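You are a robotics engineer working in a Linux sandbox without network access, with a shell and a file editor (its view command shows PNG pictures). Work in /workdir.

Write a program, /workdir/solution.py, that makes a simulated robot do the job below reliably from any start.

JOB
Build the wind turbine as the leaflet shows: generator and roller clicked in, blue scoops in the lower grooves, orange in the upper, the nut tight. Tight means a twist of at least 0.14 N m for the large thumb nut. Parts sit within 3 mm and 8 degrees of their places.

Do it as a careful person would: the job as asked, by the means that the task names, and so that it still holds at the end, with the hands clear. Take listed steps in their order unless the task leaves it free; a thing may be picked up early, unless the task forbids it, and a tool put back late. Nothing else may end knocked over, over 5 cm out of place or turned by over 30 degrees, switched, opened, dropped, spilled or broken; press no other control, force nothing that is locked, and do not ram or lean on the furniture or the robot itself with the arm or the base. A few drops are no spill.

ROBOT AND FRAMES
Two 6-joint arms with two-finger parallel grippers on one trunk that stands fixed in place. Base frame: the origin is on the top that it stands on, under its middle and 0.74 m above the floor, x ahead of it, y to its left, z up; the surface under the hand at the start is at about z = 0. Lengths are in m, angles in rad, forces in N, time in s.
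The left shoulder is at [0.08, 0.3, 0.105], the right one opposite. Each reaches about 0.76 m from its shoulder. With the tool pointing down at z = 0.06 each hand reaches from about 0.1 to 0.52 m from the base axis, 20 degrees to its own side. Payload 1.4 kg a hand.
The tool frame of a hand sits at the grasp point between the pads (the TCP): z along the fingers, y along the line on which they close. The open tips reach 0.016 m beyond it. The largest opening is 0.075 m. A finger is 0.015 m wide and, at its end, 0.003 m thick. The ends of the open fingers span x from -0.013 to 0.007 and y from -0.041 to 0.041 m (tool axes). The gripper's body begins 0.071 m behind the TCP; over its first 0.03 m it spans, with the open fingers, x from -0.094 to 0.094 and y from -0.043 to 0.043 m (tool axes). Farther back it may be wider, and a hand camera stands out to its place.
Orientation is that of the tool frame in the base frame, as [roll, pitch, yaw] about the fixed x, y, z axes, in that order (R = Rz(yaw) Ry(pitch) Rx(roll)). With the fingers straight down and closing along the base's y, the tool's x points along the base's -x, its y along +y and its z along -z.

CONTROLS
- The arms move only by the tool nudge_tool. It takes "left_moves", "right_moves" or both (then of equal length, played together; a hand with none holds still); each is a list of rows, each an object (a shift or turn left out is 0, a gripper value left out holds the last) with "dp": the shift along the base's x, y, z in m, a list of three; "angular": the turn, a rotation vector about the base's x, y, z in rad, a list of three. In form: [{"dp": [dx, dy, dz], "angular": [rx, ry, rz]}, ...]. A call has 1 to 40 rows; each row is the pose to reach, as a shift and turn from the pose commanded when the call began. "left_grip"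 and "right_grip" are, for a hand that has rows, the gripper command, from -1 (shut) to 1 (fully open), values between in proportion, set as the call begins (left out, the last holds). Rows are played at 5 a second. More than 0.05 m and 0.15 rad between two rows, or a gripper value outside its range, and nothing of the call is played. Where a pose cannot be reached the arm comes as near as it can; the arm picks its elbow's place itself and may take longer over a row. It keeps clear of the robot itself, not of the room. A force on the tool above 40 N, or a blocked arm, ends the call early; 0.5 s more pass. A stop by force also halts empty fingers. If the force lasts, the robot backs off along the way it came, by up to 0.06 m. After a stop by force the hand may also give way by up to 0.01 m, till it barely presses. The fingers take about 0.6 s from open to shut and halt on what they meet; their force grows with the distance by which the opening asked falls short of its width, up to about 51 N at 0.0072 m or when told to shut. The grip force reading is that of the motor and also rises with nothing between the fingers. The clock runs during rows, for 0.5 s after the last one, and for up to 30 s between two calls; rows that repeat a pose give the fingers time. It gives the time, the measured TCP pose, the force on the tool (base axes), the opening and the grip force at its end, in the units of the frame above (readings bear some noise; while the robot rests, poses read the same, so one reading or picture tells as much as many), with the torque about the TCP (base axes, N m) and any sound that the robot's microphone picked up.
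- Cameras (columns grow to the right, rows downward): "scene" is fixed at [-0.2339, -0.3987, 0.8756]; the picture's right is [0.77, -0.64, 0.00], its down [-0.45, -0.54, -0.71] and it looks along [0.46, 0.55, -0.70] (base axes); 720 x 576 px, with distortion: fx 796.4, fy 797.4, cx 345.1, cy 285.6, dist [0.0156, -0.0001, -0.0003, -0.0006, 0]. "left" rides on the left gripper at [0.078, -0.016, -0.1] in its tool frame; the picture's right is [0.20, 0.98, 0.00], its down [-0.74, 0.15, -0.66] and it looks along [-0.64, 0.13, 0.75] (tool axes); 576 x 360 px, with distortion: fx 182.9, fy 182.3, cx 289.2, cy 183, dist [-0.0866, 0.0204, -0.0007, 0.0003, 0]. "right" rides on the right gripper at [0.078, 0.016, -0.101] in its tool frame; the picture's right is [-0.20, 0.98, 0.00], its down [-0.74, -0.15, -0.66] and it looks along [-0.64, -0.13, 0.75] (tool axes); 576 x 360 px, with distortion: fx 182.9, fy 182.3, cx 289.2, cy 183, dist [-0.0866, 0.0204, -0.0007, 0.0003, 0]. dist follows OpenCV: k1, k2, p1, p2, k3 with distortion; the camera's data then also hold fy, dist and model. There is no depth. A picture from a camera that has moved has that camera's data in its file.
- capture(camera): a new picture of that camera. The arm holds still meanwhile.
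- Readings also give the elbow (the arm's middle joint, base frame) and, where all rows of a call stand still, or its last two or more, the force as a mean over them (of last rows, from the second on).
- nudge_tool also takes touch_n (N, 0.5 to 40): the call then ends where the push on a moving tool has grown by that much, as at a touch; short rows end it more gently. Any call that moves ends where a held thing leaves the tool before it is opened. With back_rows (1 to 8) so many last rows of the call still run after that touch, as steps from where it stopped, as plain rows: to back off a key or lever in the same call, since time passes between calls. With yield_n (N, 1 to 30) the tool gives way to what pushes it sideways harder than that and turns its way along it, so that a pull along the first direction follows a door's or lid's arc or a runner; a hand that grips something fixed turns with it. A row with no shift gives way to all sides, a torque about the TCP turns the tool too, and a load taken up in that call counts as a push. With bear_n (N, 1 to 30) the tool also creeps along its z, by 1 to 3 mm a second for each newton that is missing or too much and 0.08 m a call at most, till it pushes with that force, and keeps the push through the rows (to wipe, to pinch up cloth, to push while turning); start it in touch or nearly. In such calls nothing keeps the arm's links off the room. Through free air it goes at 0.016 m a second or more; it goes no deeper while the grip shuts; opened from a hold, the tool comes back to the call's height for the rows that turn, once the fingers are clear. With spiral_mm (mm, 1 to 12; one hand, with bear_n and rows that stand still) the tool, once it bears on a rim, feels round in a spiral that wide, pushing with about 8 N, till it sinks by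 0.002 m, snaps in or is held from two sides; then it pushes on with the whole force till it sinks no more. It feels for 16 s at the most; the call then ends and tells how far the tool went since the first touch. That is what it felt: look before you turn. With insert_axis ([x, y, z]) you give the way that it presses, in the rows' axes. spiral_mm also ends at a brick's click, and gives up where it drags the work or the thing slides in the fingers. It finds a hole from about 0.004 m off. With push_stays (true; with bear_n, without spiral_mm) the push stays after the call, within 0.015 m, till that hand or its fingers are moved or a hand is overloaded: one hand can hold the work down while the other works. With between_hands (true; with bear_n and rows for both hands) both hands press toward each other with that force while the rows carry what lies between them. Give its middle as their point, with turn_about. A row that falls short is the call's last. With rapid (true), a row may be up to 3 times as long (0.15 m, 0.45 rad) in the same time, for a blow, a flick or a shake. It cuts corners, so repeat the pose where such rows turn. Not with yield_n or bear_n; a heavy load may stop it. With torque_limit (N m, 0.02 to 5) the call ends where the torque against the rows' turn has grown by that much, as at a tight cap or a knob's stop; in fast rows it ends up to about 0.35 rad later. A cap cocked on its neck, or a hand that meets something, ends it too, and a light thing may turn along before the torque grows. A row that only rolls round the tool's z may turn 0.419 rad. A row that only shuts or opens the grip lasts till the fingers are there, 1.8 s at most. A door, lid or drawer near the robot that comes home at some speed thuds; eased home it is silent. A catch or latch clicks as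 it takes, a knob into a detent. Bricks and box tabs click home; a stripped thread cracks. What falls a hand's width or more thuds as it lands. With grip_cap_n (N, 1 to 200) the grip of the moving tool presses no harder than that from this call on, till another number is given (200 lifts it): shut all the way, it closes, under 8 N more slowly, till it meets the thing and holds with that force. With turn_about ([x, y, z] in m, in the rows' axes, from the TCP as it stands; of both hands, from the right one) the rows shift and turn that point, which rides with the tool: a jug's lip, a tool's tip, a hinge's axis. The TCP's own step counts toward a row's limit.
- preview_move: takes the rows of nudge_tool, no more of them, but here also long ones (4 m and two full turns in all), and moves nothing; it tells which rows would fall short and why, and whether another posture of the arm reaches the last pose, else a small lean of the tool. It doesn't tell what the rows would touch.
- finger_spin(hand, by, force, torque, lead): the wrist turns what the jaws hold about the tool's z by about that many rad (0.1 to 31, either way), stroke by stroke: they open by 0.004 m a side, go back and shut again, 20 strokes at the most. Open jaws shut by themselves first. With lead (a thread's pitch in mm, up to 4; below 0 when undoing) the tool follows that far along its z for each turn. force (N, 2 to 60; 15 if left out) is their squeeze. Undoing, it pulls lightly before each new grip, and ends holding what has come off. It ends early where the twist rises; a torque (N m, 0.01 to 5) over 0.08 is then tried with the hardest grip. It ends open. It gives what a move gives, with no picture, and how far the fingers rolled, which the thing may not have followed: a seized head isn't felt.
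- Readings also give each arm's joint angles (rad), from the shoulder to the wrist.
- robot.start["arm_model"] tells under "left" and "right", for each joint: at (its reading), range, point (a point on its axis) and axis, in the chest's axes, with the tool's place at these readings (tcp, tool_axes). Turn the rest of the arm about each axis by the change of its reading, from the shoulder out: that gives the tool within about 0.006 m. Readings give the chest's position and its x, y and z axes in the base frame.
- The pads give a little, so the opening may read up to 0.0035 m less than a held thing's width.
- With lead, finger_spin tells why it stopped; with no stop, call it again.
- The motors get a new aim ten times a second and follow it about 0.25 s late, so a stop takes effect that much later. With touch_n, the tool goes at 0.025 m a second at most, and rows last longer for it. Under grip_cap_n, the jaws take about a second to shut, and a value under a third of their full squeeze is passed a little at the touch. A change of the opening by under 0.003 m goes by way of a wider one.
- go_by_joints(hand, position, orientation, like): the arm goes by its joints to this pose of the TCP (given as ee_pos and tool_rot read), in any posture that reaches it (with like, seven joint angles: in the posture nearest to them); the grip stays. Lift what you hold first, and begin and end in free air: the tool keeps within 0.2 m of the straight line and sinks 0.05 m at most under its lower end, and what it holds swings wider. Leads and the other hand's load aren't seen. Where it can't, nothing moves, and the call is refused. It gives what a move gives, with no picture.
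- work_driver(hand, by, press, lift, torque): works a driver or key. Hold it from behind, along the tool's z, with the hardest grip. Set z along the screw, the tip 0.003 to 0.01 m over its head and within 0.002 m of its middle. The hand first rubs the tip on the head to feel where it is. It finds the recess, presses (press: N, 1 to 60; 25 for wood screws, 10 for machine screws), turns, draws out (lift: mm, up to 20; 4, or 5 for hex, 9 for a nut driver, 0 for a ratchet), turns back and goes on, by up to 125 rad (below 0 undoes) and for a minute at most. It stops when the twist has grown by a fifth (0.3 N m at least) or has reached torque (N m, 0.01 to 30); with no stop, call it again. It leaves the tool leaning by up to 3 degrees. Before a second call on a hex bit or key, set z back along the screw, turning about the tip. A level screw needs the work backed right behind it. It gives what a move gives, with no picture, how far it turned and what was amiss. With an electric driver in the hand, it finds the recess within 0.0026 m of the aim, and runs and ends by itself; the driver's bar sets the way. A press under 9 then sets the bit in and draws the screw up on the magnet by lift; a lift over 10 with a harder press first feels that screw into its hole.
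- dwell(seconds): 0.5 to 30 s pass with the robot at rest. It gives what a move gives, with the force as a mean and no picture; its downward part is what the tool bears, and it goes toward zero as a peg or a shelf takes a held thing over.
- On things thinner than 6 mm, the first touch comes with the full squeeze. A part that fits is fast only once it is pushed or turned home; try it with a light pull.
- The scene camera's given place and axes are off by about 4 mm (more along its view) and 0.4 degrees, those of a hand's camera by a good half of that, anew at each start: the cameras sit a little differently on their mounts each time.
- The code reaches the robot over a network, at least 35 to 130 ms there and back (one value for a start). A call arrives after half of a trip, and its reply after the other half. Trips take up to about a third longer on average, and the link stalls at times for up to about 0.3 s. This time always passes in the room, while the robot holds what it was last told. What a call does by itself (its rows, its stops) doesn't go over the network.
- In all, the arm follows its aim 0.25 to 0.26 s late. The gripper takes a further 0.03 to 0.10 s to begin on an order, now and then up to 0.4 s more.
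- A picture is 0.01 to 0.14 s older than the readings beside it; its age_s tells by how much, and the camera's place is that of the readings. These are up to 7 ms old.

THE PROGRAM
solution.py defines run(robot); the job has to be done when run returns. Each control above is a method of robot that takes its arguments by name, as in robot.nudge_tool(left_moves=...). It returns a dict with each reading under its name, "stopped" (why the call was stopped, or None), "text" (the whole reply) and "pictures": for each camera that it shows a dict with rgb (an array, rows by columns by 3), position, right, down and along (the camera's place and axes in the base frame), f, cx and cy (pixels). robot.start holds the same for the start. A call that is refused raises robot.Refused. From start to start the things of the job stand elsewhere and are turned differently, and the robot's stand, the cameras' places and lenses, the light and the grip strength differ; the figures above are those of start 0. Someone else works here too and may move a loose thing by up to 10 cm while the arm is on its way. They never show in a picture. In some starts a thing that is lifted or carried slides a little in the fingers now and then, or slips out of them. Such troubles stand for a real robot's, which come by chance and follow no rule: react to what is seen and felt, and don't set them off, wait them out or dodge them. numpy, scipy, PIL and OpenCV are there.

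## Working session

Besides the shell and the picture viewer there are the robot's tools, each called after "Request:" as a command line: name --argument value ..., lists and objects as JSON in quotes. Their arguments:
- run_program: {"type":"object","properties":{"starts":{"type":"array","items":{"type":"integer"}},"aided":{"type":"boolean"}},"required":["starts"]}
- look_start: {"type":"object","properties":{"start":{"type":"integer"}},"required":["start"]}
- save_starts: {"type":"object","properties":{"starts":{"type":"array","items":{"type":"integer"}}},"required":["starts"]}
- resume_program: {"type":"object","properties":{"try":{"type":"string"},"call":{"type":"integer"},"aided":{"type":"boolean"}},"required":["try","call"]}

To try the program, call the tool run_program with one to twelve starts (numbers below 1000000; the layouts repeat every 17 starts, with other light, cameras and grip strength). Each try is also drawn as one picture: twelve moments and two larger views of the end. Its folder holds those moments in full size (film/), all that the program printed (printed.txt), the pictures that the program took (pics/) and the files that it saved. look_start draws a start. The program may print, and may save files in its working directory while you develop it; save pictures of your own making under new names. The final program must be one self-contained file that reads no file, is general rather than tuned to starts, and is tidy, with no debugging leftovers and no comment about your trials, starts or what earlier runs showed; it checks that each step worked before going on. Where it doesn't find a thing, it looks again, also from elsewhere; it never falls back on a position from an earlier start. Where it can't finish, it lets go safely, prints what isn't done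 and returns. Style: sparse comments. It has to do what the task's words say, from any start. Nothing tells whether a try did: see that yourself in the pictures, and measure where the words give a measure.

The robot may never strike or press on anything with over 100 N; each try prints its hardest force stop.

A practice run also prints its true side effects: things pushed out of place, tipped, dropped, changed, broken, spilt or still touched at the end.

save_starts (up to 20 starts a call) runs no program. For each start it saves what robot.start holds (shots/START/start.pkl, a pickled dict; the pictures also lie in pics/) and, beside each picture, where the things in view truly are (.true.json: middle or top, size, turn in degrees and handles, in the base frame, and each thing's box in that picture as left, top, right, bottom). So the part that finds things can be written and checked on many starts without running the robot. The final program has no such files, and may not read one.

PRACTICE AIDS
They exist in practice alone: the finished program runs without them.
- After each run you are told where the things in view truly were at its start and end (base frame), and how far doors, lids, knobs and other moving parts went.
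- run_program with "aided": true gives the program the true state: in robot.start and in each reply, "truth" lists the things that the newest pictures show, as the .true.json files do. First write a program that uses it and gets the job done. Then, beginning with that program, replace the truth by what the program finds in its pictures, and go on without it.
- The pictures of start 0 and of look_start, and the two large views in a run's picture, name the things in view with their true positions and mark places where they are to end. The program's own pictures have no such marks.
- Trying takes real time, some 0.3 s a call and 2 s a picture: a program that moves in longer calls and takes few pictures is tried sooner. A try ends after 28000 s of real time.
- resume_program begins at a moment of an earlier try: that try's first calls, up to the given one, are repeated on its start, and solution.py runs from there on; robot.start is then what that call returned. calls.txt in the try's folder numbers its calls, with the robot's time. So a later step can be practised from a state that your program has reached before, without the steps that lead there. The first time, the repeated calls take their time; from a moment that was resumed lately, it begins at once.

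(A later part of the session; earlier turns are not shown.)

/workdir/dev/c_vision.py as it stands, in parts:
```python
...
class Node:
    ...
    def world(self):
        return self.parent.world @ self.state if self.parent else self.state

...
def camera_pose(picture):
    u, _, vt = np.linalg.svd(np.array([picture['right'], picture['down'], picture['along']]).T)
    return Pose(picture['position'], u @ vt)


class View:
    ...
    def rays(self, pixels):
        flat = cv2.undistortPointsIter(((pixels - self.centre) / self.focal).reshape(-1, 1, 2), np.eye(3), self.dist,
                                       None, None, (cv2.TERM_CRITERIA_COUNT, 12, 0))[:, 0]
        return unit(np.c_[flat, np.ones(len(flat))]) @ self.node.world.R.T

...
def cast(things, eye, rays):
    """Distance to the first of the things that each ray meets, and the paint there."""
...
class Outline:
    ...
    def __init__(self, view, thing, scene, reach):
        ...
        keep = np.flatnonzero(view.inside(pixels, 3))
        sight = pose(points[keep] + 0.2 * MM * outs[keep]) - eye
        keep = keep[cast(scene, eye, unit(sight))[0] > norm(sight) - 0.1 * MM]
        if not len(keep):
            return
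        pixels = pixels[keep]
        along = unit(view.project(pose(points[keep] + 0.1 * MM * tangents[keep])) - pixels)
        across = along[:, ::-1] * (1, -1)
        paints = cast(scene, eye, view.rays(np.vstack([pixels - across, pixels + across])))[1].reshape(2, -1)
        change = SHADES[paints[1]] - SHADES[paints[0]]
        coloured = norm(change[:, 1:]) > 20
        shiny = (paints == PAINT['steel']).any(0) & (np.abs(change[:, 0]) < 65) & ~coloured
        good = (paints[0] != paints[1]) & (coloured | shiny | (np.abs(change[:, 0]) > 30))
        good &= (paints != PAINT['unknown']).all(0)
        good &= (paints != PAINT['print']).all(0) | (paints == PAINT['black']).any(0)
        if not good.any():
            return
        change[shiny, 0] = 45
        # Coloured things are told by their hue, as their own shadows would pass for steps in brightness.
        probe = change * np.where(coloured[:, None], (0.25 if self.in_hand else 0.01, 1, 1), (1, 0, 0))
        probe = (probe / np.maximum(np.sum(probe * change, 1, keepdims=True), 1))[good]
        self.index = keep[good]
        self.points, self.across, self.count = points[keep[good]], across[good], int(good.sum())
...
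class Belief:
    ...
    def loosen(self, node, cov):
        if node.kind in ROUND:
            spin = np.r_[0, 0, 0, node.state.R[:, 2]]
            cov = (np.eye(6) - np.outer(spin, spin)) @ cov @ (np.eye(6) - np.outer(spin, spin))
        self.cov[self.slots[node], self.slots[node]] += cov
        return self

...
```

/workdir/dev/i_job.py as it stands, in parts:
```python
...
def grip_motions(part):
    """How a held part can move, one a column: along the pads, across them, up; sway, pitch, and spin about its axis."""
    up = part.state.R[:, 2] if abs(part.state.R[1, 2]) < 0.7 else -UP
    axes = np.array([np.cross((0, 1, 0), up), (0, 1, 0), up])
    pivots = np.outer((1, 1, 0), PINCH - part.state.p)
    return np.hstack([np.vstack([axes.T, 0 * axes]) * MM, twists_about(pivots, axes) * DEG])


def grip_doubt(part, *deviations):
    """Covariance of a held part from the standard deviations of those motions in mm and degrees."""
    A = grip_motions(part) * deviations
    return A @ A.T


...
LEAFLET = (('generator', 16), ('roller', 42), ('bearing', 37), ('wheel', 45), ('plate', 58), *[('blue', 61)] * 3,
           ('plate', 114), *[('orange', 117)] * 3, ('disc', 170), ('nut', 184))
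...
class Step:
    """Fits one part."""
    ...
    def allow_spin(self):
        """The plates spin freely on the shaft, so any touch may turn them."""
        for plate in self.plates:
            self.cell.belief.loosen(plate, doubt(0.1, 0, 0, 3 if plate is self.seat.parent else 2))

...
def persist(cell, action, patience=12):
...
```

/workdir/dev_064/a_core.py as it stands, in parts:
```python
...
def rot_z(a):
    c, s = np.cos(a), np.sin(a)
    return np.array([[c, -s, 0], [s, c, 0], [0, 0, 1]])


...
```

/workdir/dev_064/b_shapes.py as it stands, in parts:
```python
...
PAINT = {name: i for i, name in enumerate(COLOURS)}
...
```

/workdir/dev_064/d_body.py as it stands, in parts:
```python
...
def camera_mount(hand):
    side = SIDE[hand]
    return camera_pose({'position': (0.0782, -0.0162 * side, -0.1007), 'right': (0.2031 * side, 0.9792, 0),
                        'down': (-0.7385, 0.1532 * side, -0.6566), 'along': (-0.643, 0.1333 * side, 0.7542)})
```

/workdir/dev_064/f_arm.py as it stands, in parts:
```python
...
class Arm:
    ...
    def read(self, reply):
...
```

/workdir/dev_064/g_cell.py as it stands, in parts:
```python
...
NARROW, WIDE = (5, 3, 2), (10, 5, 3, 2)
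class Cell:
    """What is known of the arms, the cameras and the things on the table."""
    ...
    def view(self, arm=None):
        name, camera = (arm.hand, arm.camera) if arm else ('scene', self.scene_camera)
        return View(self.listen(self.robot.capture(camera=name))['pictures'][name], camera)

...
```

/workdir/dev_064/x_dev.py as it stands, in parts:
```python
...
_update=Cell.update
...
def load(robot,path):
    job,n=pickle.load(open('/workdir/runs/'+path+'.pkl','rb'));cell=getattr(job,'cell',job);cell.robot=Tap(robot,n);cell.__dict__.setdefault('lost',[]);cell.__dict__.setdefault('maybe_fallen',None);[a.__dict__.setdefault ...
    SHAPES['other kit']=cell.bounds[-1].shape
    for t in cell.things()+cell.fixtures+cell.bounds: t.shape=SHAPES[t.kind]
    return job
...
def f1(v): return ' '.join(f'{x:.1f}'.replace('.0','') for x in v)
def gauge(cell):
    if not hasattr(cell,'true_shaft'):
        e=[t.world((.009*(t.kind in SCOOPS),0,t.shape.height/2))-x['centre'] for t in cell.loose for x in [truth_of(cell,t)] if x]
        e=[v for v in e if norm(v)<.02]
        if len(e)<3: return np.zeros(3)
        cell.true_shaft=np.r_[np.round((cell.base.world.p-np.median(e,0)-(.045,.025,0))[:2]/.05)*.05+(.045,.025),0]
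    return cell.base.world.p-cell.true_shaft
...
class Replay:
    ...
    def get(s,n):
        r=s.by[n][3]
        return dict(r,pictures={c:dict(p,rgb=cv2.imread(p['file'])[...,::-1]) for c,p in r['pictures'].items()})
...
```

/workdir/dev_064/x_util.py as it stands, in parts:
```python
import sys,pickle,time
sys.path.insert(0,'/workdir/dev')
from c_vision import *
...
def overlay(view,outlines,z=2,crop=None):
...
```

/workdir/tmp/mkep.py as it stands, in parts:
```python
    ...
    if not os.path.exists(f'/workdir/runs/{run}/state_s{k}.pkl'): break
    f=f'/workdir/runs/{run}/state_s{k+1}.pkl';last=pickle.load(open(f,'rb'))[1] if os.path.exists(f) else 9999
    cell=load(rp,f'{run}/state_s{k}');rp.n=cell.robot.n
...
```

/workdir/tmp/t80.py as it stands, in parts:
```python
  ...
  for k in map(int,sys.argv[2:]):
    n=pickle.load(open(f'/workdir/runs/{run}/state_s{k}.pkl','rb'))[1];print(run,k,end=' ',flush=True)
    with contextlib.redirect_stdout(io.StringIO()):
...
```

Request:
resume_program --try "064_start209" --call 302 --aided true

```text
start 209: the program ran to its end; ended at 355 s after 0 calls; force stops 0; side effects: turbine scoop02 is still touched; picture: runs/066_start209/film.png
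truly, at the start (base frame, m): ball bearing middle [0.409, -0.06, 0.004], turned 112.0 degrees; drive wheel middle [0.34, 0.242, 0.007], turned 34.0 degrees; rotor plate middle [0.475, 0.213, 0.028], turned -90.0 degrees; blue scoop middle [0.191, 0.121, 0.026], turned -56.0 degrees; blue scoop middle [0.285, -0.135, 0.026], turned 180.0 degrees; blue scoop middle [0.293, -0.08, 0.026], turned 140.0 degrees; rotor plate middle [0.46, 0.074, 0.028], turned 36.0 degrees; orange scoop middle [0.265, -0.198, 0.026], turned 124.0 degrees; orange scoop middle [0.143, -0.109, 0.026], turned 52.0 degrees; orange scoop middle [0.236, -0.024, 0.026], turned -28.0 degrees; rotor disc middle [0.383, 0.388, 0.007], turned -58.0 degrees; generator middle [0.257, 0.035, 0.018], turned 121.0 degrees; drive roller middle [0.499, -0.077, 0.006], turned -137.0 degrees; large thumb nut middle [0.368, -0.214, 0.008], turned -47.0 degrees; bumper middle [0.395, -0.305, 0.007], turned -90.0 degrees; axle keeper middle [0.395, -0.36, 0.005], turned -90.0 degrees
truly, at the end (base frame, m): rotor plate middle [0.475, 0.213, 0.028], turned -90.0 degrees; blue scoop middle [0.191, 0.121, 0.026], turned -56.0 degrees; blue scoop middle [0.285, -0.135, 0.026], turned 180.0 degrees; blue scoop middle [0.316, 0.082, 0.098], turned 146.0 degrees; rotor plate middle [0.345, 0.075, 0.086], turned 30.0 degrees; orange scoop middle [0.265, -0.198, 0.026], turned 124.0 degrees; orange scoop middle [0.143, -0.109, 0.026], turned 52.0 degrees; orange scoop middle [0.236, -0.024, 0.026], turned -28.0 degrees; rotor disc middle [0.383, 0.388, 0.007], turned -58.0 degrees; large thumb nut middle [0.368, -0.214, 0.008], turned -47.0 degrees; wheel axle middle [0.285, -0.41, 0.022], turned -90.0 degrees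; buggy chassis middle [0.455, -0.61, 0.028], turned -90.0 degrees; turbine leaflet middle [0.644, 0.06, 0.133], turned -90.0 degrees; axle keeper middle [0.395, -0.42, 0.005], turned -90.0 degrees; roof panel middle [0.485, -0.788, 0.014], turned -90.0 degrees; wheel axle middle [0.285, -0.33, 0.022], turned -90.0 degrees
{'left_ee_pos': [0.308, 0.0859, 0.1294], 'left_tool_rot': [-3.072, 0.723, 2.412], 'left_contact_force': [-6.1, 2.6, -3.2], 'left_wrist_torque': [0.05, -0.01, 0.11], 'left_finger_gap': 0.0038, 'left_grip_force': 30.9, 'left_joint angles': [0.661, -0.264, 0.0, 2.159, 0.527, 1.457, -0.051], 'left_elbow': [0.021, 0.33, 0.36]}
{'name': 'blue scoop', 'centre': [0.316, 0.082, 0.098], 'yaw': 146.0, 'tilt': 4, 'foot_top_z': [0.07, 0.125]}
{'name': 'rotor plate', 'centre': [0.345, 0.075, 0.086], 'yaw': 30.0, 'tilt': 0, 'foot_top_z': [0.058, 0.114]}
```

Request:
resume_program --try "064_start209" --call 311 --aided true

```text
start 209: the program ran to its end; ended at 363 s after 0 calls; force stops 0; side effects: turbine scoop02 is still touched; picture: runs/067_start209/film.png
truly, at the start (base frame, m): ball bearing middle [0.409, -0.06, 0.004], turned 112.0 degrees; drive wheel middle [0.34, 0.242, 0.007], turned 34.0 degrees; rotor plate middle [0.475, 0.213, 0.028], turned -90.0 degrees; blue scoop middle [0.191, 0.121, 0.026], turned -56.0 degrees; blue scoop middle [0.285, -0.135, 0.026], turned 180.0 degrees; blue scoop middle [0.293, -0.08, 0.026], turned 140.0 degrees; rotor plate middle [0.46, 0.074, 0.028], turned 36.0 degrees; orange scoop middle [0.265, -0.198, 0.026], turned 124.0 degrees; orange scoop middle [0.143, -0.109, 0.026], turned 52.0 degrees; orange scoop middle [0.236, -0.024, 0.026], turned -28.0 degrees; rotor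 disc middle [0.383, 0.388, 0.007], turned -58.0 degrees; generator middle [0.257, 0.035, 0.018], turned 121.0 degrees; drive roller middle [0.499, -0.077, 0.006], turned -137.0 degrees; large thumb nut middle [0.368, -0.214, 0.008], turned -47.0 degrees; bumper middle [0.395, -0.305, 0.007], turned -90.0 degrees; axle keeper middle [0.395, -0.36, 0.005], turned -90.0 degrees
truly, at the end (base frame, m): rotor plate middle [0.475, 0.213, 0.028], turned -90.0 degrees; blue scoop middle [0.191, 0.121, 0.026], turned -56.0 degrees; blue scoop middle [0.285, -0.135, 0.026], turned 180.0 degrees; blue scoop middle [0.316, 0.081, 0.098], turned 146.0 degrees; rotor plate middle [0.345, 0.075, 0.086], turned 34.0 degrees; orange scoop middle [0.265, -0.198, 0.026], turned 124.0 degrees; orange scoop middle [0.143, -0.109, 0.026], turned 52.0 degrees; orange scoop middle [0.236, -0.024, 0.026], turned -28.0 degrees; rotor disc middle [0.383, 0.388, 0.007], turned -58.0 degrees; large thumb nut middle [0.368, -0.214, 0.008], turned -47.0 degrees; wheel axle middle [0.285, -0.41, 0.022], turned -90.0 degrees; buggy chassis middle [0.455, -0.61, 0.028], turned -90.0 degrees; turbine leaflet middle [0.644, 0.06, 0.133], turned -90.0 degrees; axle keeper middle [0.395, -0.42, 0.005], turned -90.0 degrees; roof panel middle [0.485, -0.788, 0.014], turned -90.0 degrees; wheel axle middle [0.285, -0.33, 0.022], turned -90.0 degrees
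{'left_ee_pos': [0.3069, 0.0837, 0.1295], 'left_tool_rot': [-3.075, 0.724, 2.4], 'left_contact_force': [4.0, -2.1, 2.4], 'left_wrist_torque': [0.02, 0.16, -0.03], 'left_finger_gap': 0.0038, 'left_grip_force': 31.1, 'left_joint angles': [0.668, -0.262, 0.0, 2.157, 0.527, 1.456, -0.054], 'left_elbow': [0.022, 0.33, 0.36]}
{'name': 'blue scoop', 'centre': [0.316, 0.081, 0.098], 'yaw': 146.0, 'tilt': 4, 'foot_top_z': [0.071, 0.125]}
{'name': 'rotor plate', 'centre': [0.345, 0.075, 0.086], 'yaw': 34.0, 'tilt': 0, 'foot_top_z': [0.058, 0.114]}
```

Request:
resume_program --try "064_start209" --call 324 --aided true

```text
start 209: the program ran to its end; ended at 374 s after 0 calls; force stops 0; side effects: turbine scoop02 is still touched; picture: runs/068_start209/film.png
truly, at the start (base frame, m): ball bearing middle [0.409, -0.06, 0.004], turned 112.0 degrees; drive wheel middle [0.34, 0.242, 0.007], turned 34.0 degrees; rotor plate middle [0.475, 0.213, 0.028], turned -90.0 degrees; blue scoop middle [0.191, 0.121, 0.026], turned -56.0 degrees; blue scoop middle [0.285, -0.135, 0.026], turned 180.0 degrees; blue scoop middle [0.293, -0.08, 0.026], turned 140.0 degrees; rotor plate middle [0.46, 0.074, 0.028], turned 36.0 degrees; orange scoop middle [0.265, -0.198, 0.026], turned 124.0 degrees; orange scoop middle [0.143, -0.109, 0.026], turned 52.0 degrees; orange scoop middle [0.236, -0.024, 0.026], turned -28.0 degrees; rotor disc middle [0.383, 0.388, 0.007], turned -58.0 degrees; generator middle [0.257, 0.035, 0.018], turned 121.0 degrees; drive roller middle [0.499, -0.077, 0.006], turned -137.0 degrees; large thumb nut middle [0.368, -0.214, 0.008], turned -47.0 degrees; bumper middle [0.395, -0.305, 0.007], turned -90.0 degrees; axle keeper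 middle [0.395, -0.36, 0.005], turned -90.0 degrees
truly, at the end (base frame, m): rotor plate middle [0.475, 0.213, 0.028], turned -90.0 degrees; blue scoop middle [0.191, 0.121, 0.026], turned -56.0 degrees; blue scoop middle [0.285, -0.135, 0.026], turned 180.0 degrees; blue scoop middle [0.317, 0.081, 0.1], turned 154.0 degrees; rotor plate middle [0.345, 0.075, 0.086], turned 36.0 degrees; orange scoop middle [0.265, -0.198, 0.026], turned 124.0 degrees; orange scoop middle [0.143, -0.109, 0.026], turned 52.0 degrees; orange scoop middle [0.236, -0.024, 0.026], turned -28.0 degrees; rotor disc middle [0.383, 0.388, 0.007], turned -58.0 degrees; generator middle [0.345, 0.04, 0.034], turned 62.0 degrees; large thumb nut middle [0.368, -0.214, 0.008], turned -47.0 degrees; wheel axle middle [0.285, -0.41, 0.022], turned -90.0 degrees; buggy chassis middle [0.455, -0.61, 0.028], turned -90.0 degrees; turbine leaflet middle [0.644, 0.06, 0.133], turned -90.0 degrees; axle keeper middle [0.395, -0.42, 0.005], turned -90.0 degrees; roof panel middle [0.485, -0.788, 0.014], turned -90.0 degrees
{'left_ee_pos': [0.3074, 0.0817, 0.1293], 'left_tool_rot': [-3.047, 0.803, 2.52], 'left_contact_force': [2.7, -3.9, 2.4], 'left_wrist_torque': [0.02, 0.14, -0.02], 'left_finger_gap': 0.0041, 'left_grip_force': 32.4, 'left_joint angles': [0.696, -0.323, 0.0, 2.246, 0.414, 1.531, 0.052], 'left_elbow': [0.011, 0.341, 0.355]}
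{'name': 'blue scoop', 'centre': [0.317, 0.081, 0.1], 'yaw': 154.0, 'tilt': 10, 'foot_top_z': [0.072, 0.128]}
{'name': 'rotor plate', 'centre': [0.345, 0.075, 0.086], 'yaw': 36.0, 'tilt': 0, 'foot_top_z': [0.058, 0.114]}
```

```bash
cd /workdir && cp stub.py solution.py && cat > tmp/t81.py <<'E'
import sys,os,json;sys.path.insert(0,os.environ.get('DEV','/workdir/dev'));os.chdir('/workdir/tmp/f')
from x_dev import *
import x_dev,io,i_job
out=sys.stdout;run='065_start209';D='/workdir/runs/064_start209/pics/'
_obs=i_job.observe
def stop(arm,*a,**k):
    if arm.held: raise EOFError
    return _obs(arm,*a,**k)
i_job.observe=stop;Cell.update=x_dev._update
n=pickle.load(open(f'/workdir/runs/{run}/state_s5.pkl','rb'))[1]
with contextlib.redirect_stdout(io.StringIO()):
    cell=load(Replay(run,n),f'{run}/state_s5');step=Step(cell,*LEAFLET[5])
    try: persist(cell,step.run)
    except EOFError: pass
arm=cell.arms[0];last=cell.robot.last;ims=[]
def pic(name):
    p=json.load(open(D+name+'.json'));p['rgb']=cv2.imread(D+name+'.png')[...,::-1];return p
class R:
    truth=[];n=0;t=0
    def capture(s,camera): return {'text':'','pictures':{camera:pic(f'{s.k+(camera=="scene"):03d}_{camera}')}}
cell.robot=R()
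def update(self,views,reaches=(5,3,2)):
    o,odd=x_dev._update(self,views,reaches)
    print([(x.found,x.count) for x in o if x.thing is arm.held],[t.kind for t in odd],end=' ')
    ims.append(overlay(views[0],o,4)[::-1,::-1][640:1200,900:1340]);return o,odd
Cell.update=update
step.seat=step.seats[0]
for k,reach,scene in ((323,WIDE,0),(325,(8,4,2),1),(329,NARROW,0),(338,NARROW,0),(352,NARROW,0)):
    tool=camera_pose(pic(f'{k}_left'))@camera_mount('left').inv();cell.robot.k=k
    arm.read(dict(last,left_ee_pos=tool.p,left_tool_rot=Rotation.from_matrix(tool.R).as_euler('xyz'),left_finger_gap=.0038))
    if k>330: cell.belief.loosen(arm.held, grip_doubt(arm.held, 0.3, 0.1, 0.5, 0.3, 1.5, 1))
    if k!=329: step.allow_spin()
    _obs(arm,reach,scene);h=arm.held;s=cell.belief.slots[h];A=np.linalg.inv(grip_motions(h))
    print(k,'lean along/across',f1((rot_z(-arm.tool.world.yaw)@h.world.R[:,2])[:2]/DEG),'mid',f1((h.world((.009,0,.026))-gauge(cell))*1e3),'yaw',round(h.world.yaw/DEG),'sd',f1(np.sqrt(np.diag(A@cell.belief.cov[s,s]@A.T))),'plate',round(cell.fitted[-1].state.yaw/DEG,1))
cv2.imwrite('/workdir/tmp/'+sys.argv[1]+'.png',cv2.resize(np.hstack(ims)[...,::-1],None,fx=.7,fy=.7,interpolation=cv2.INTER_AREA))
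E
rm -rf tmp/devB; cp -r dev_063 tmp/devB; sed -i "s#/workdir/dev#/workdir/tmp/devB#" tmp/devB/x_util.py
(DEV=/workdir/tmp/devB python3 tmp/t81.py b > tmp/B.txt 2>&1 &); python3 tmp/t81.py a; sleep 3; echo old; cat tmp/B.txt
```

```text
[(113, 126)] ['roller'] 323 lean along/across 1.8 2.8 mid 296.4 -81.8 45.2 yaw -132 sd 0.8 0.3 0.5 0.2 0.6 0.3 plate -2.1
[(115, 119)] [] 325 lean along/across 4.3 0.9 mid 306.3 86.6 103.3 yaw -120 sd 0.7 0.2 0.4 0.2 0.5 0.2 plate -1.4
[(100, 108)] [] 329 lean along/across 4.1 0.8 mid 317.5 81.9 97.2 yaw -121 sd 0.6 0.2 0.4 0.2 0.4 0.2 plate -1.3
[(85, 88)] [] 338 lean along/across 2 2.1 mid 316.3 81.2 97.8 yaw -123 sd 0.6 0.2 0.4 0.2 0.5 0.4 plate 3.3
slid blue 3.7 16.4 [ 1.98  5.17 -6.12 -4.17  5.66  4.11]
[(74, 86)] [] 352 lean along/across 1.4 7.8 mid 316.8 82.4 99.8 yaw -118 sd 0.9 0.3 0.4 0.3 0.7 0.4 plate 4.8
old
[(112, 137)] ['roller'] 323 lean along/across -3 1.3 mid 292.7 -78.1 45.1 yaw -132 sd 1 0.3 0.5 0.3 0.7 0.2 plate -2.1
[(109, 130)] [] 325 lean along/across -0.6 -0.3 mid 301.6 89.7 103.2 yaw -120 sd 1 0.2 0.5 0.2 0.7 0.2 plate -2.1
[(106, 132)] [] 329 lean along/across -0.8 -0.4 mid 312.6 85.3 97.3 yaw -121 sd 0.9 0.2 0.4 0.2 0.7 0.2 plate -2.0
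[(105, 131)] [] 338 lean along/across -4.9 0.8 mid 311 85.1 97.5 yaw -122 sd 1 0.2 0.5 0.3 1.2 0.2 plate 2.7
[] ['blue'] 352 lean along/across -0.4 -0.3 mid 312 81 97.5 yaw -116 sd 1 0.3 0.7 0.4 1.9 1 plate 4.6
```

View /workdir/tmp/a.png

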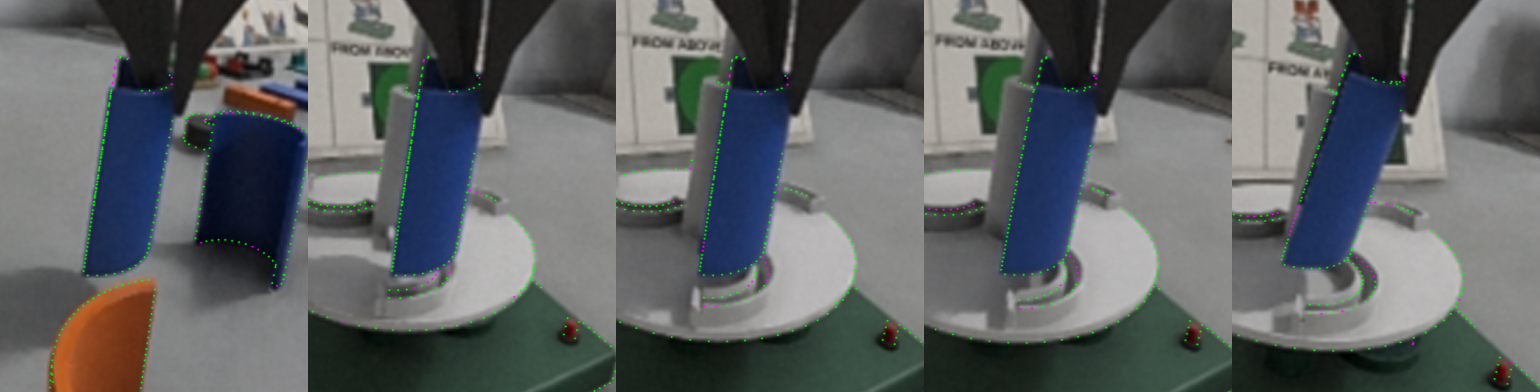

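```bash
cd /workdir && sed -n 60,100p dev/b_shapes.py && grep -n "'blue'\|SCOOPS\|def scoop\|GROOVE" dev/b_shapes.py; cat > tmp/mk.sh <<'E'
#!/bin/bash
# mk.sh NAME [SRC]: a scratch copy of the layers
rm -rf /workdir/tmp/$1; cp -r /workdir/${2:-dev} /workdir/tmp/$1; sed -i "s#/workdir/dev'#/workdir/tmp/$1'#;s#/workdir/tmp/dev[A-Z]'#/workdir/tmp/$1'#" /workdir/tmp/$1/x_util.py
E
chmod +x tmp/mk.sh; bash tmp/mk.sh devB dev_063; bash tmp/mk.sh devC; python3 - <<'E'
for d in 'BC':
    p=f'/workdir/tmp/dev{d}/c_vision.py';s=open(p).read()
    a="        paints = cast(scene, eye, view.rays(np.vstack([pixels - across, pixels + across])))[1].reshape(2, -1)\n"
    assert a in s
    s=s.replace(a,a+"        close = cast([thing], eye, view.rays(np.vstack([pixels - .05*across, pixels + .05*across])))[1].reshape(2, -1)\n")
    s=s.replace("        good &= (paints != PAINT['unknown']).all(0)\n","        good &= (paints != PAINT['unknown']).all(0) & ((close[0] != close[1]) | (thing.kind not in SCOOPS))\n")
    open(p,'w').write(s)
E
(DEV=/workdir/tmp/devB python3 tmp/t81.py b > tmp/B.txt 2>&1 &); DEV=/workdir/tmp/devC python3 tmp/t81.py a; sleep 3; echo old; cat tmp/B.txt
```

```text
            disc = b * b - a * (ex * ex + ey * ey - r * r)
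            root = np.sqrt(np.abs(disc))
            for sign in (-1, 1) if self.bore else (-1,):
                t = (sign * root - b) / a
                z = ez + t * dz
                hit = (disc > 0) & (t > 0) & (t < best) & (z >= self.z0) & (z <= self.z1)
                best = np.where(hit & self.covers(ex + t * dx, ey + t * dy), t, best)
        return best

    def arc(self, step):
        span = 2 * np.pi if self.facing is None else np.pi
        return (self.facing or 0) + span * (spread(self.radius * span, step, 10) - 0.5)

    def curves(self, eye, step):
        """Edges as (points, tangents, directions out of the solid)."""
        a = self.arc(step)
        for key, r, z, out, up in (('T', self.radius, self.z1, 1, 1), ('B', self.radius, self.z0, 1, 0),
                                   ('t', self.bore, self.z1, -1, 1), ('b', self.bore, self.z0, -1, 0)):
            if key in self.edges and r > step / 2:
                yield self.at + polar(a, r, z), polar(a + np.pi / 2), polar(a, out, up)
        posts = []
        away = np.hypot(*(eye - self.at)[:2])
        if 'S' in self.edges and away > self.radius:
            for a in heading(eye - self.at) + np.arccos(self.radius / away) * np.array([-1, 1]):
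                if self.covers(np.cos(a), np.sin(a)):
                    posts.append((polar(a, self.radius), polar(a)))
        if 'E' in self.edges:
            for a in self.facing + np.array([-np.pi, np.pi]) / 2:
                posts += [(polar(a, r), polar(a, out) - polar(self.facing))
                          for r, out in ((self.radius, 1), (self.bore, -1))]
        for foot, out in posts:
            yield straight(self.at + foot + self.z0 * UP, self.at + foot + self.z1 * UP, out, step)


class Block:
    """Convex solid given by its corners (mm); its edges are pairs of their numbers."""

    def __init__(self, paint, corners, edges=()):
        self.paint, self.corners, self.edges = PAINT[paint], np.array(list(corners)) * MM, edges
        self.planes = np.unique(ConvexHull(self.corners).equations.round(7), axis=0)

7:    'table': (140, 140, 140), 'pine': (52, 92, 70), 'green': (45, 120, 50), 'blue': (40, 70, 145),
187:    'blue': Shape(Round('blue', 17.9, 0.9, 52, 'TBtbSE', 16.1, facing=0)),
210:GROOVE = upright((0.030, 0, 0.003), np.pi / 2)
211:GROOVE_DEPTH = 0.006
old
Traceback (most recent call last):
  File "/workdir/tmp/t81.py", line 13, in <module>
    try: persist(cell,step.run)
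         ~~~~~~~^^^^^^^^^^^^^^^
  File "/workdir/tmp/devB/i_job.py", line 476, in persist
    return action()
  File "/workdir/tmp/devB/i_job.py", line 448, in run
    self.place()
    ~~~~~~~~~~^^
  File "/workdir/tmp/devB/i_job.py", line 294, in place
    fetch(cell, self.kind, holds, costs + fitting)
    ~~~~~^^^^^^^^^^^^^^^^^^^^^^^^^^^^^^^^^^^^^^^^^
  File "/workdir/tmp/devB/i_job.py", line 142, in fetch
    pick(plan.arm, plan.part, plan.grasp)
    ~~~~^^^^^^^^^^^^^^^^^^^^^^^^^^^^^^^^^
  File "/workdir/tmp/devB/i_job.py", line 74, in pick
    observe(arm, WIDE, scene=True)
    ~~~~~~~^^^^^^^^^^^^^^^^^^^^^^^
  File "/workdir/tmp/t81.py", line 8, in stop
    return _obs(arm,*a,**k)
  File "/workdir/tmp/devB/i_job.py", line 46, in observe
    return arm.cell.look(*views, reaches=reaches)
           ~~~~~~~~~~~~~^^^^^^^^^^^^^^^^^^^^^^^^^
  File "/workdir/tmp/devB/g_cell.py", line 69, in look
    outlines, odd = self.update(views, reaches)
                    ~~~~~~~~~~~^^^^^^^^^^^^^^^^
  File "/workdir/tmp/devB/g_cell.py", line 58, in update
    outlines = self.belief.fit(self.sightings(views, things), reaches)
  File "/workdir/tmp/devB/c_vision.py", line 263, in fit
    outlines = [Outline(view, thing, scene, reach) for view, things, scene in sightings for thing in things]
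                ~~~~~~~^^^^^^^^^^^^^^^^^^^^^^^^^^^
  File "/workdir/tmp/devB/c_vision.py", line 133, in __init__
    good &= (paints != PAINT['unknown']).all(0) & ((close[0] != close[1]) | (thing.kind not in SCOOPS))
                                                                                               ^^^^^^
NameError: name 'SCOOPS' is not definedTraceback (most recent call last):
  File "/workdir/tmp/t81.py", line 13, in <module>
    try: persist(cell,step.run)
         ~~~~~~~^^^^^^^^^^^^^^^
  File "/workdir/tmp/devC/i_job.py", line 476, in persist
    return action()
  File "/workdir/tmp/devC/i_job.py", line 448, in run
    self.place()
    ~~~~~~~~~~^^
  File "/workdir/tmp/devC/i_job.py", line 294, in place
    fetch(cell, self.kind, holds, costs + fitting)
    ~~~~~^^^^^^^^^^^^^^^^^^^^^^^^^^^^^^^^^^^^^^^^^
  File "/workdir/tmp/devC/i_job.py", line 142, in fetch
    pick(plan.arm, plan.part, plan.grasp)
    ~~~~^^^^^^^^^^^^^^^^^^^^^^^^^^^^^^^^^
  File "/workdir/tmp/devC/i_job.py", line 74, in pick
    observe(arm, WIDE, scene=True)
    ~~~~~~~^^^^^^^^^^^^^^^^^^^^^^^
  File "/workdir/tmp/t81.py", line 8, in stop
    return _obs(arm,*a,**k)
  File "/workdir/tmp/devC/i_job.py", line 46, in observe
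    return arm.cell.look(*views, reaches=reaches)
           ~~~~~~~~~~~~~^^^^^^^^^^^^^^^^^^^^^^^^^
  File "/workdir/tmp/devC/g_cell.py", line 69, in look
    outlines, odd = self.update(views, reaches)
                    ~~~~~~~~~~~^^^^^^^^^^^^^^^^
  File "/workdir/tmp/devC/g_cell.py", line 58, in update
    outlines = self.belief.fit(self.sightings(views, things), reaches)
  File "/workdir/tmp/devC/c_vision.py", line 264, in fit
    outlines = [Outline(view, thing, scene, reach) for view, things, scene in sightings for thing in things]
                ~~~~~~~^^^^^^^^^^^^^^^^^^^^^^^^^^^
  File "/workdir/tmp/devC/c_vision.py", line 134, in __init__
    good &= (paints != PAINT['unknown']).all(0) & ((close[0] != close[1]) | (thing.kind not in SCOOPS))
                                                                                               ^^^^^^
NameError: name 'SCOOPS' is not defined
```

```bash
cd /workdir && sed -i "s/not in SCOOPS))/not in ('blue','orange')))/" tmp/dev[BC]/c_vision.py; (DEV=/workdir/tmp/devB python3 tmp/t81.py b > tmp/B.txt 2>&1 &); DEV=/workdir/tmp/devC python3 tmp/t81.py a 2>&1 | tail -8; sleep 3; echo old; tail -8 tmp/B.txt
```

```text
slid blue 16.6 26.2 [ 2.85  0.66  4.98 -0.5  -1.41  0.26]
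[(75, 87)] ['roller'] 323 lean along/across 1.5 2.5 mid 295.2 -80 35.4 yaw -132 sd 1.4 0.3 0.9 0.4 1.9 0.4 plate -2.0
[(69, 90)] [] 325 lean along/across 4 0.9 mid 304.5 87.8 93.5 yaw -120 sd 1.3 0.3 0.8 0.4 1.8 0.3 plate -2.4
[(69, 80)] [] 329 lean along/across 3.9 0.7 mid 315.4 83.3 87.4 yaw -121 sd 1.3 0.3 0.8 0.4 1.6 0.3 plate -2.5
slid blue 14.8 23.2 [ 0.37  1.72 -1.92 -0.83  1.32  1.76]
[(98, 110)] [] 338 lean along/across 3.5 2.7 mid 314.9 82.8 88.4 yaw -122 sd 1.5 0.3 1.2 0.6 2.5 0.3 plate 1.7
[] ['blue'] 352 lean along/across 8 1.5 mid 316.7 78.5 88.8 yaw -117 sd 1.5 0.3 1.3 0.6 2.9 1.1 plate 4.2
old
slid blue 13.8 25.2 [ 5.81  0.4   7.29 -0.22 -0.69 -0.11]
[(101, 112)] ['roller'] 323 lean along/across 0.8 2.1 mid 294.9 -79.9 36.2 yaw -132 sd 1.4 0.3 0.8 0.4 1.8 0.2 plate -2.0
[(91, 113)] [] 325 lean along/across 3.5 0.5 mid 304.3 87.8 94.1 yaw -120 sd 1.3 0.3 0.8 0.4 1.7 0.2 plate -2.4
[(94, 104)] [] 329 lean along/across 3.7 0.5 mid 315.3 83.4 88 yaw -121 sd 1.3 0.3 0.7 0.4 1.6 0.2 plate -2.5
[(63, 76)] [] 338 lean along/across 1.7 1.8 mid 314.1 83 89.2 yaw -122 sd 1.3 0.3 0.7 0.4 1.8 0.3 plate 1.3
[] ['blue'] 352 lean along/across 6.3 0.5 mid 315.7 78.7 89.5 yaw -117 sd 1.3 0.3 0.9 0.5 2.3 1.1 plate 3.1
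```

View /workdir/tmp/a.png

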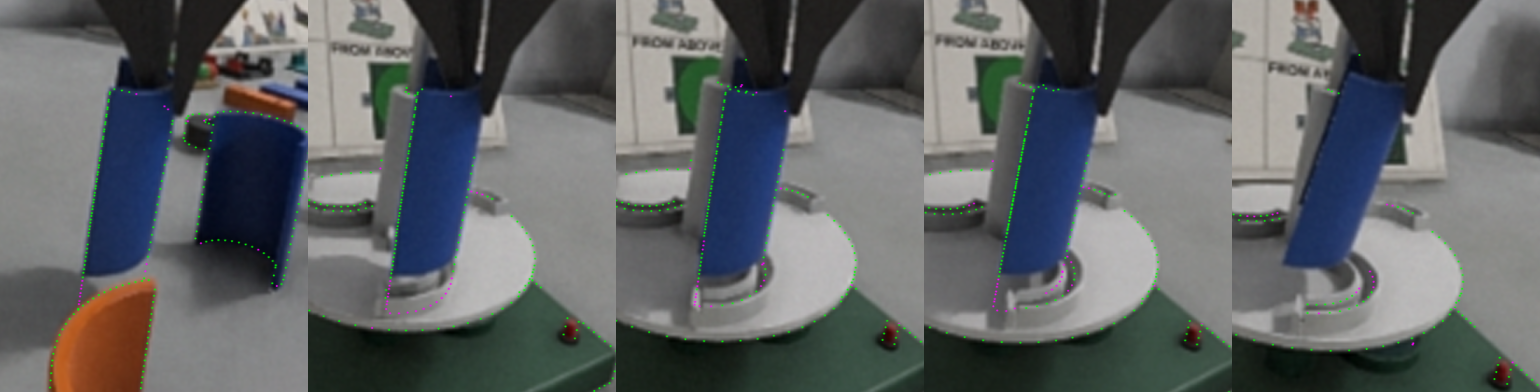

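```bash
cd /workdir && mkdir -p tmp/held && cat > tmp/t82.py <<'E'
"""saves the cell just before the first look at each held scoop, with the later replies up to the end of the step"""
import sys,os,glob;sys.path.insert(0,os.environ.get('DEV','/workdir/dev'));os.chdir('/workdir/tmp/f')
from x_dev import *
import x_dev,io,i_job,copy
out=sys.stdout;Cell.update=x_dev._update;_obs=i_job.observe;S={}
def obs(arm,reaches=NARROW,scene=False):
    cell=arm.cell;r=cell.robot
    if arm.held and arm.stopover is None:
        if S.get('part') is not arm.held:
            flush();cell.robot=None;S.update(part=arm.held,cell=pickle.dumps(cell),looks=[],name=f'{run}_{r.n}');cell.robot=r
        S['looks'].append((r.last,reaches,scene,r.r.get(r.n+1),r.r.get(r.n+2) if scene else None,sys._getframe(1).f_code.co_name))
    return _obs(arm,reaches,scene)
def flush():
    if S: pickle.dump((S['cell'],S['looks']),open(f'/workdir/tmp/held/{S["part"].kind}_{S["name"]}.pkl','wb'));S.clear()
i_job.observe=obs
for run in sorted(glob.glob('/workdir/runs/'+sys.argv[1])):
  run=run.split('/')[-1]
  for k in map(int,sys.argv[2:]):
    if not os.path.exists(f'/workdir/runs/{run}/state_s{k+1}.pkl'): continue
    n=pickle.load(open(f'/workdir/runs/{run}/state_s{k}.pkl','rb'))[1]
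    with contextlib.redirect_stdout(io.StringIO()):
        try: cell=load(Replay(run,n),f'{run}/state_s{k}');step=Step(cell,*LEAFLET[k]);step.check=step.square_tier=step.screw_on=step.click_in=lambda:None;persist(cell,step.run)
        except Exception as e: print(run,k,repr(e),file=out,flush=True)
    flush()
E
bash tmp/mk.sh devB dev_063; bash tmp/mk.sh devC dev_050
(DEV=/workdir/tmp/devB python3 tmp/t82.py '063*' 5 6 7 9 10 11 > tmp/A.txt 2>&1; python3 tmp/t82.py '065*' 5 >> tmp/A.txt 2>&1) & DEV=/workdir/tmp/devC python3 tmp/t82.py '050*' 5 6 7 9 10 11 > tmp/B.txt 2>&1; wait; cat tmp/A.txt tmp/B.txt | tail; ls tmp/held | wc -l; du -sh tmp/held
```

```text
Still running in the background as job /tmp/bash_jobs.1000/78e566960d41 (pid 14525).
```

```bash
cd /workdir && cat /tmp/bash_jobs.1000/78e566960d41/stdout | cut -c1-200; cat dev/x_util.py | head -50; cat dev/e_find.py
```

```text
050_start156 7 AttributeError("'Arm' object has no attribute 'stopover'")
050_start156 9 AttributeError("'Arm' object has no attribute 'stopover'")
050_start156 10 AttributeError("'Arm' object has no attribute 'stopover'")
050_start156 11 AttributeError("'Arm' object has no attribute 'stopover'")
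050_start157 5 AttributeError("'Arm' object has no attribute 'stopover'")
050_start157 6 AttributeError("'Arm' object has no attribute 'stopover'")
050_start157 7 AttributeError("'Arm' object has no attribute 'stopover'")
050_start157 9 AttributeError("'Arm' object has no attribute 'stopover'")
050_start157 10 AttributeError("'Arm' object has no attribute 'stopover'")
050_start157 11 AttributeError("'Arm' object has no attribute 'stopover'")
73
254M	tmp/held
import sys,pickle,time
sys.path.insert(0,'/workdir/dev')
from c_vision import *
from x_sheet import sheet
np.set_printoptions(precision=2,suppress=True,linewidth=200)
KIND={'ball bearing':'bearing','drive wheel':'wheel','rotor plate':'plate','blue scoop':'blue','orange scoop':'orange','rotor disc':'disc','generator':'generator','drive roller':'roller','large thumb nut':'nut'}
def true_pose(t):
    k=KIND[t['name']];yaw=t['yaw']*DEG;p=np.array([*t['centre'][:2],t['foot_top_z'][0]])
    if k in('blue','orange'):
        yaw+=np.pi/2;p=p-polar(yaw,.009)
    return upright(p,yaw)
def true_nodes(truth):
    out=[]
    for t in truth:
        if t['name'] in KIND:
            k=KIND[t['name']];out.append(Node(true_pose(t),None,k))
    return out
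def read_pose(r,h): return Pose(r[h+'_ee_pos'],Rotation.from_euler('xyz',r[h+'_tool_rot']).as_matrix())
def rgb_of(view): return np.clip(cv2.transform(view.image,np.linalg.inv(OPPONENT)),0,255).astype(np.uint8)
def overlay(view,outlines,z=2,crop=None):
    im=rgb_of(view);x0=y0=0
    if crop is not None:
        x0,y0,x1,y1=[int(v) for v in crop];x0=max(x0,0);y0=max(y0,0);im=im[y0:y1,x0:x1]
    im=cv2.resize(im,None,fx=z,fy=z,interpolation=cv2.INTER_CUBIC)
    for o in outlines:
        if o.view is not view or not o.count: continue
        miss,w,_=o.misfit(1);pts=o.thing.world(o.points)
        for p,m,ww in zip((view.project(pts)-(x0,y0)+.5)*z-.5,miss,w):
            if abs(p).max()<1e4: cv2.circle(im,(int(p[0]*16),int(p[1]*16)),12,(0,255,0) if abs(m)<1 and ww>0 else (255,0,255),-1,cv2.LINE_AA,4)
    return im

def masked(view,scene,im=None):
    im=rgb_of(view) if im is None else im
    h,w=im.shape[:2];px=np.stack(np.meshgrid(np.arange(w),np.arange(h)),-1).reshape(-1,2).astype(float)
    m=(cast(scene,view.node.world.p,view.rays(px))[1].reshape(h,w)==PAINT['unknown']).astype(np.uint8)
    im[cv2.morphologyEx(m,cv2.MORPH_GRADIENT,np.ones((2,2)))>0]=(255,255,0);return im
import json
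SH={0:(.345,.125),1:(.345,.175),2:(.345,.275),3:(.295,.025),4:(.295,.075),5:(.345,.075),6:(.345,.175),7:(.345,.125),8:(.345,.225),9:(.345,.075),10:(.295,.125),11:(.345,.175),12:(.345,.175),13:(.345,.175),14:(.295,.125),15:(.345,.275),16:(.345,.475)}
SAVED=list(range(34))+[50,67,84]
def load_start(i):
    d=pickle.load(open(f'/workdir/shots/{i}/start.pkl','rb'));tr={}
    for j in [k for k in SAVED if k%17==i%17]:
        for c in ('scene','left','right'):
            for t in json.load(open(f'/workdir/shots/{j}/pics/000_{c}.true.json'))['things']:
                if t['name'] in KIND and not any(n==t['name'] and norm(np.array(p)-t['centre'])<.005 for n,p in tr): tr[(t['name'],tuple(t['centre']))]=t
    return d,true_nodes(tr.values()),Node(upright([*SH[i%17],0],-np.pi/2),None,'base')
def gripper_nodes(tool,gap): return [Node(Pose((0,s*gap/2,0)),tool,k) for s,k in ((1,'finger+'),(-1,'finger-'),(0,'palm'))]
from d_body import *


# ----------------------------------------------------------- finding parts

SCOOPS = ('blue', 'orange')
HUES = {'pine': (163, 210, 0.2), 'green': (135, 170, 0.35), 'blue': (230, 280, 0.33), 'orange': (41, 64, 0.45),
        'yellow': (64, 95, 0.45), 'red': (10, 42, 0.45), 'slate': (205, 295, 0.08)}
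# Per kind: the paint that gives it away, that patch's height, a radius within it and radii beyond it (mm).
PATCHES = {'base': ('pine', 13, 40, 100), 'disc': ('green', 3, 45, 60), 'plate': ('white', 3, 47, 57),
           'wheel': ('yellow', 9, 19, 31), 'blue': ('blue', 26, 6, 44), 'orange': ('orange', 26, 6, 44),
           'generator': ('slate', 13, 10, 31), 'nut': ('black', 8, 11, 26), 'roller': ('red', 6, 4, 16),
           'bearing': ('seal', 8, 7.7, 10.4, 5.2)}
# Leans at which a part may come to rest after a fall (degrees).
FALLS = {'generator': (0, 30, 90, 115, 140), 'roller': (0, 90), 'bearing': (0,), 'wheel': (0, 20),
         'plate': (0, 15), 'blue': (0, 90, -90), 'orange': (0, 90, -90), 'disc': (0, 15), 'nut': (0, 90)}
CELL = 0.0015


def paint_map(view, paint):
    """How much each pixel looks like the paint; against the table, it stands out by about 1."""
    if paint == 'seal':
        return np.log(np.maximum(view.image[..., 0], 0) + 6) / -0.175
    light, a, b = cv2.split(cv2.GaussianBlur(view.image, (0, 0), 0.7))
    light = np.maximum(light, 0) + 6
    saturation = np.hypot(a, b) / light
    if paint not in HUES:
        return np.log(light * (1 + saturation)) / -0.7 if paint == 'black' else np.log(light) / 0.22 - 4 * saturation
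    low, high, least = HUES[paint]
    if paint == 'slate':
        saturation = np.minimum(saturation, 0.5 - saturation)
    hue = np.degrees(np.arctan2(b, a)) % 360
    return np.clip(np.minimum(hue - low, high - hue) / 4 + 0.5, 0, 1) * np.clip(saturation / least - 0.5, 0, 1)


def table_grid(low, high, z):
    x, y = np.meshgrid(np.arange(low[0], high[0], CELL), np.arange(low[1], high[1], CELL), indexing='ij')
    return np.stack([x, y, np.full_like(x, z)], -1)


def in_sight(view, scene, points):
    flat = points.reshape(-1, 3)
    sight = flat - view.node.world.p
    free = cast(scene, view.node.world.p, unit(sight))[0] > norm(sight)
    return (free & view.inside(view.project(flat))).reshape(points.shape[:-1])


def bare(view, scene, grid):
    """Where on a grid nothing known covers the picture."""
    coarse, eye = grid[2::4, 2::4], view.node.world.p
    empty = np.isinf(cast(scene, eye, unit(coarse.reshape(-1, 3) - eye))[0]).reshape(coarse.shape[:2])
    return (cv2.resize(np.float32(empty), grid.shape[1::-1]) > 0.6) & view.inside(view.project(grid))


def patch_places(view, paints, kind, scene, low, high):
    """Places between two corners where a patch like the kind's shows, the likeliest first."""
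    _, z, *radii = PATCHES[kind]
    beyond = max(radii)
    grid = table_grid(np.subtract(low, beyond * MM), np.add(high, beyond * MM), z * MM)
    values = np.where(bare(view, scene, grid), sample(paints, view.project(grid)), np.float32('nan'))
    score = np.zeros_like(values)
    for way in polar(np.arange(20) * np.pi / 10, MM / CELL)[:, :2]:
        inner, *outer = (np.roll(values, np.round(r * way).astype(int), (0, 1)) for r in radii)
        score += np.nan_to_num(np.clip(inner - np.max(outer, 0), -0.6, 0.6)) / 12
    score = cv2.GaussianBlur(score, (0, 0), 0.3 if kind == 'bearing' else 1)
    score *= np.all((grid[..., :2] >= low) & (grid[..., :2] <= high), axis=-1)
    while score.max() > 0.12:
        place = grid[np.unravel_index(score.argmax(), score.shape)]
        score[norm(grid - place) < max(0.6 * beyond, 12) * MM] = 0
        yield place * (1, 1, 0)


def stencil(view, thing, margin):
    """A grid of pixels round the thing, with the thing's depth and its softened patch on it."""
    middle = thing.world(thing.shape.middle)
    reach = (thing.shape.size + margin) / view.scale(middle)
    steps = np.linspace(-reach, reach, 48)
    pixels = view.project(middle) + np.stack(np.meshgrid(steps, steps), -1)
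    depth, paint = (x.reshape(48, 48) for x in cast([thing], view.node.world.p, view.rays(pixels)))
    patch = np.float32(paint == PAINT[PATCHES[thing.kind][0]])
    return pixels, depth, cv2.GaussianBlur(patch, (0, 0), max(24 / reach, 0.5))


def slide_into_place(view, paints, thing):
    """Shifts the thing on the table to where its patch matches best; gives the match."""
    pixels, _, patch = stencil(view, thing, 20 * MM)
    template = np.float32(1.15 * patch - cv2.GaussianBlur(patch, (0, 0), 2))
    match = cv2.filter2D(sample(paints, pixels) - 0.5, -1, template, borderType=cv2.BORDER_REPLICATE)[12:37, 12:37]
    row, column = np.unravel_index(match.argmax(), match.shape)
    middle, eye = thing.world(thing.shape.middle), view.node.world.p
    ray = view.rays(view.project(middle) + pixels[row + 12, column + 12] - pixels[24, 24])[0]
    thing.state = thing.state.shifted(eye + ray * (middle - eye)[2] / ray[2] - middle)
    return match.max()


def likeness(view, paints, thing, scene):
    """How well the thing's patch shows where it should, from 0 to 1."""
    pixels, depth, patch = stencil(view, thing, 2 * MM)
    other = cast(scene, view.node.world.p, view.rays(pixels))[0].reshape(depth.shape)
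    near = cv2.dilate(np.uint8(np.isfinite(depth)), np.ones((7, 7))) > 0
    shown = near & view.inside(pixels) & (depth <= other)
    least = {'black': 0.75, 'pine': 0.25}.get(PATCHES[thing.kind][0], 0.45)
    if patch[shown].sum() <= least * patch.sum() or patch[shown].std() < 0.1:
        return 0
    (own, shared), (_, seen) = np.cov(patch[shown], sample(paints, pixels)[shown])
    return np.clip(shared / own / 0.7, 0, 1) * max(shared, 0) / np.sqrt(own * seen + 1e-12)


def seal_likeness(view, paints, bearing, scene):
    """How much of the bearing's seal shows darker than the steel on both its sides, from 0 to 1."""
    _, z, *radii = PATCHES['bearing']
    points = bearing.world(polar(np.arange(24) * np.pi / 12, np.c_[radii], z) * MM)
    seal, *steel = sample(paints, view.project(points), cv2.INTER_CUBIC)
    return max(np.mean(np.clip(3 * (seal - np.max(steel, 0)), -1, 1) * in_sight(view, scene, points[0])), 0) ** 2


def groove_pose(view, plate, scene):
    """The plate's pose, turned so that its grooves lie on the darkest lines."""
    arc = np.linspace(0.1, np.pi - 0.1, 14)
    lines = GROOVE.p + polar(arc, np.array([[17.0], [14.3], [19.7]]) * MM, GROOVE_DEPTH)
    poses = [plate.world @ upright((0, 0, 0), yaw) for yaw in np.arange(0, 360, 2) * DEG]
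    points = np.array([pose(lines) for pose in poses])
    light = sample(view.image, view.project(points))[..., 0]
    darker = np.clip(light[:, 1:].min(1) - light[:, 0], -10, 30) * in_sight(view, scene, points[:, 0] + 2 * MM * UP)
    return poses[darker.sum(1).reshape(3, -1).sum(0).argmax()]


def has_fallen(part):
    return part.world.p[2] > 2 * MM or part.world.lean > 2 * DEG


def leeway(part, shift, turn):
    """Covariance of a loose part's pose; only one that has fallen may also lie higher or lean."""
    return doubt(shift, shift / 2, turn, turn) if has_fallen(part) else doubt(shift, yaw=turn)


def overlaps(thing, scene):
    if thing.kind == 'base':
        return False
    body = thing.shape.solids[0]
    foot = thing.world(polar(body.arc(MM), body.radius - MM, 2.7 * MM)) + 3 * MM * UP * has_fallen(thing)
    return foot[:, 2].min() < 0 or any(other.shape.solids[0].distance(other.world.local(foot)).min() < 0.5 * MM
                                       for other in scene)


def settle(view, paints, thing, scene):
    """Fits the thing's outline to the view; gives the score of that match, from 0 to 1."""
    sighting = [(view, [thing], scene + [thing])]
    reach = np.clip(min(thing.shape.radius / 4, 5 * MM) / view.scale(thing.world.p), 2, 9)
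    Belief().assume(thing, leeway(thing, 6, 15)).fit(sighting, (reach,))
    if thing.kind == 'plate':
        thing.state = groove_pose(view, thing, scene + [thing])
    found, count = matched(Belief().assume(thing, leeway(thing, 6, 15)).fit(sighting, (3, 2)))
    judge = seal_likeness if thing.kind == 'bearing' else likeness
    return 0 if overlaps(thing, scene) else judge(view, paints, thing, scene) * found / max(count, 10)


def standing_poses(kind, place):
    if kind in SCOOPS:
        return [upright(place - polar(yaw, 0.008), yaw) for yaw in np.arange(0, 360, 20) * DEG]
    return [upright(place, -np.pi / 2)]


def fallen_poses(kind, place, eye, base):
    """How a fallen part may lie, on the table or on the base, if it shows at this place."""
    slab = base.shape.solids[0]
    nearer = place + (eye - place) * slab.corners[:, 2].max() / eye[2]
    spots = [place] + [nearer] * bool(slab.distance(base.world.local(nearer[None]))[0] < 0.01)
    return [resting(kind, spot, rot_z(yaw * DEG) @ rot_y(lean * DEG)) for spot in spots for lean in FALLS[kind]
            for yaw in range(0, 360 if lean or kind in SCOOPS else 1, 60 if 0 < lean < 45 else 24)]


def match_at(view, paints, kind, place, scene, base=None):
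    """The best match (score, thing) for a thing that stands near a place or, if the base is given, has fallen there."""
    poses = fallen_poses(kind, place, view.node.world.p, base) if base else standing_poses(kind, place)
    tries = [Node(pose, None, kind) for pose in poses]
    if PATCHES[kind][0] in HUES:
        tries = sorted(tries, key=lambda thing: -slide_into_place(view, paints, thing))[:max(3, len(tries) // 6)]
    return max(((settle(view, paints, thing, scene), thing) for thing in tries), key=lambda match: match[0])


def misread(view, part, scene, base=None):
    """Whether a part of the scene matches the view clearly better when it is turned another way."""
    paints, scene = paint_map(view, PATCHES[part.kind][0]), [thing for thing in scene if thing is not part]
    own = settle(view, paints, Node(part.world, None, part.kind), scene)
    score, other = match_at(view, paints, part.kind, part.world(skin(part.kind).mean(0)) * (1, 1, 0), scene, base)
    return score > max(own + 0.2, 0.75) and norm(other.world.minus(part.world)[3:]) > 25 * DEG


def find(view, kind, scene, low, high, base=None):
    """The best match (score, thing) for a thing between two corners that is not yet in the scene."""
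    paints, best = paint_map(view, PATCHES[kind][0]), (0.0, None)
    places = patch_places(view, paints, kind, [thing for thing in scene if thing is not base], low, high)
    for place in itertools.islice(places, 3 if base else 8):
        best = max(best, match_at(view, paints, kind, place, scene, base), key=lambda match: match[0])
        if best[0] > 0.85:
            break
    return best
```

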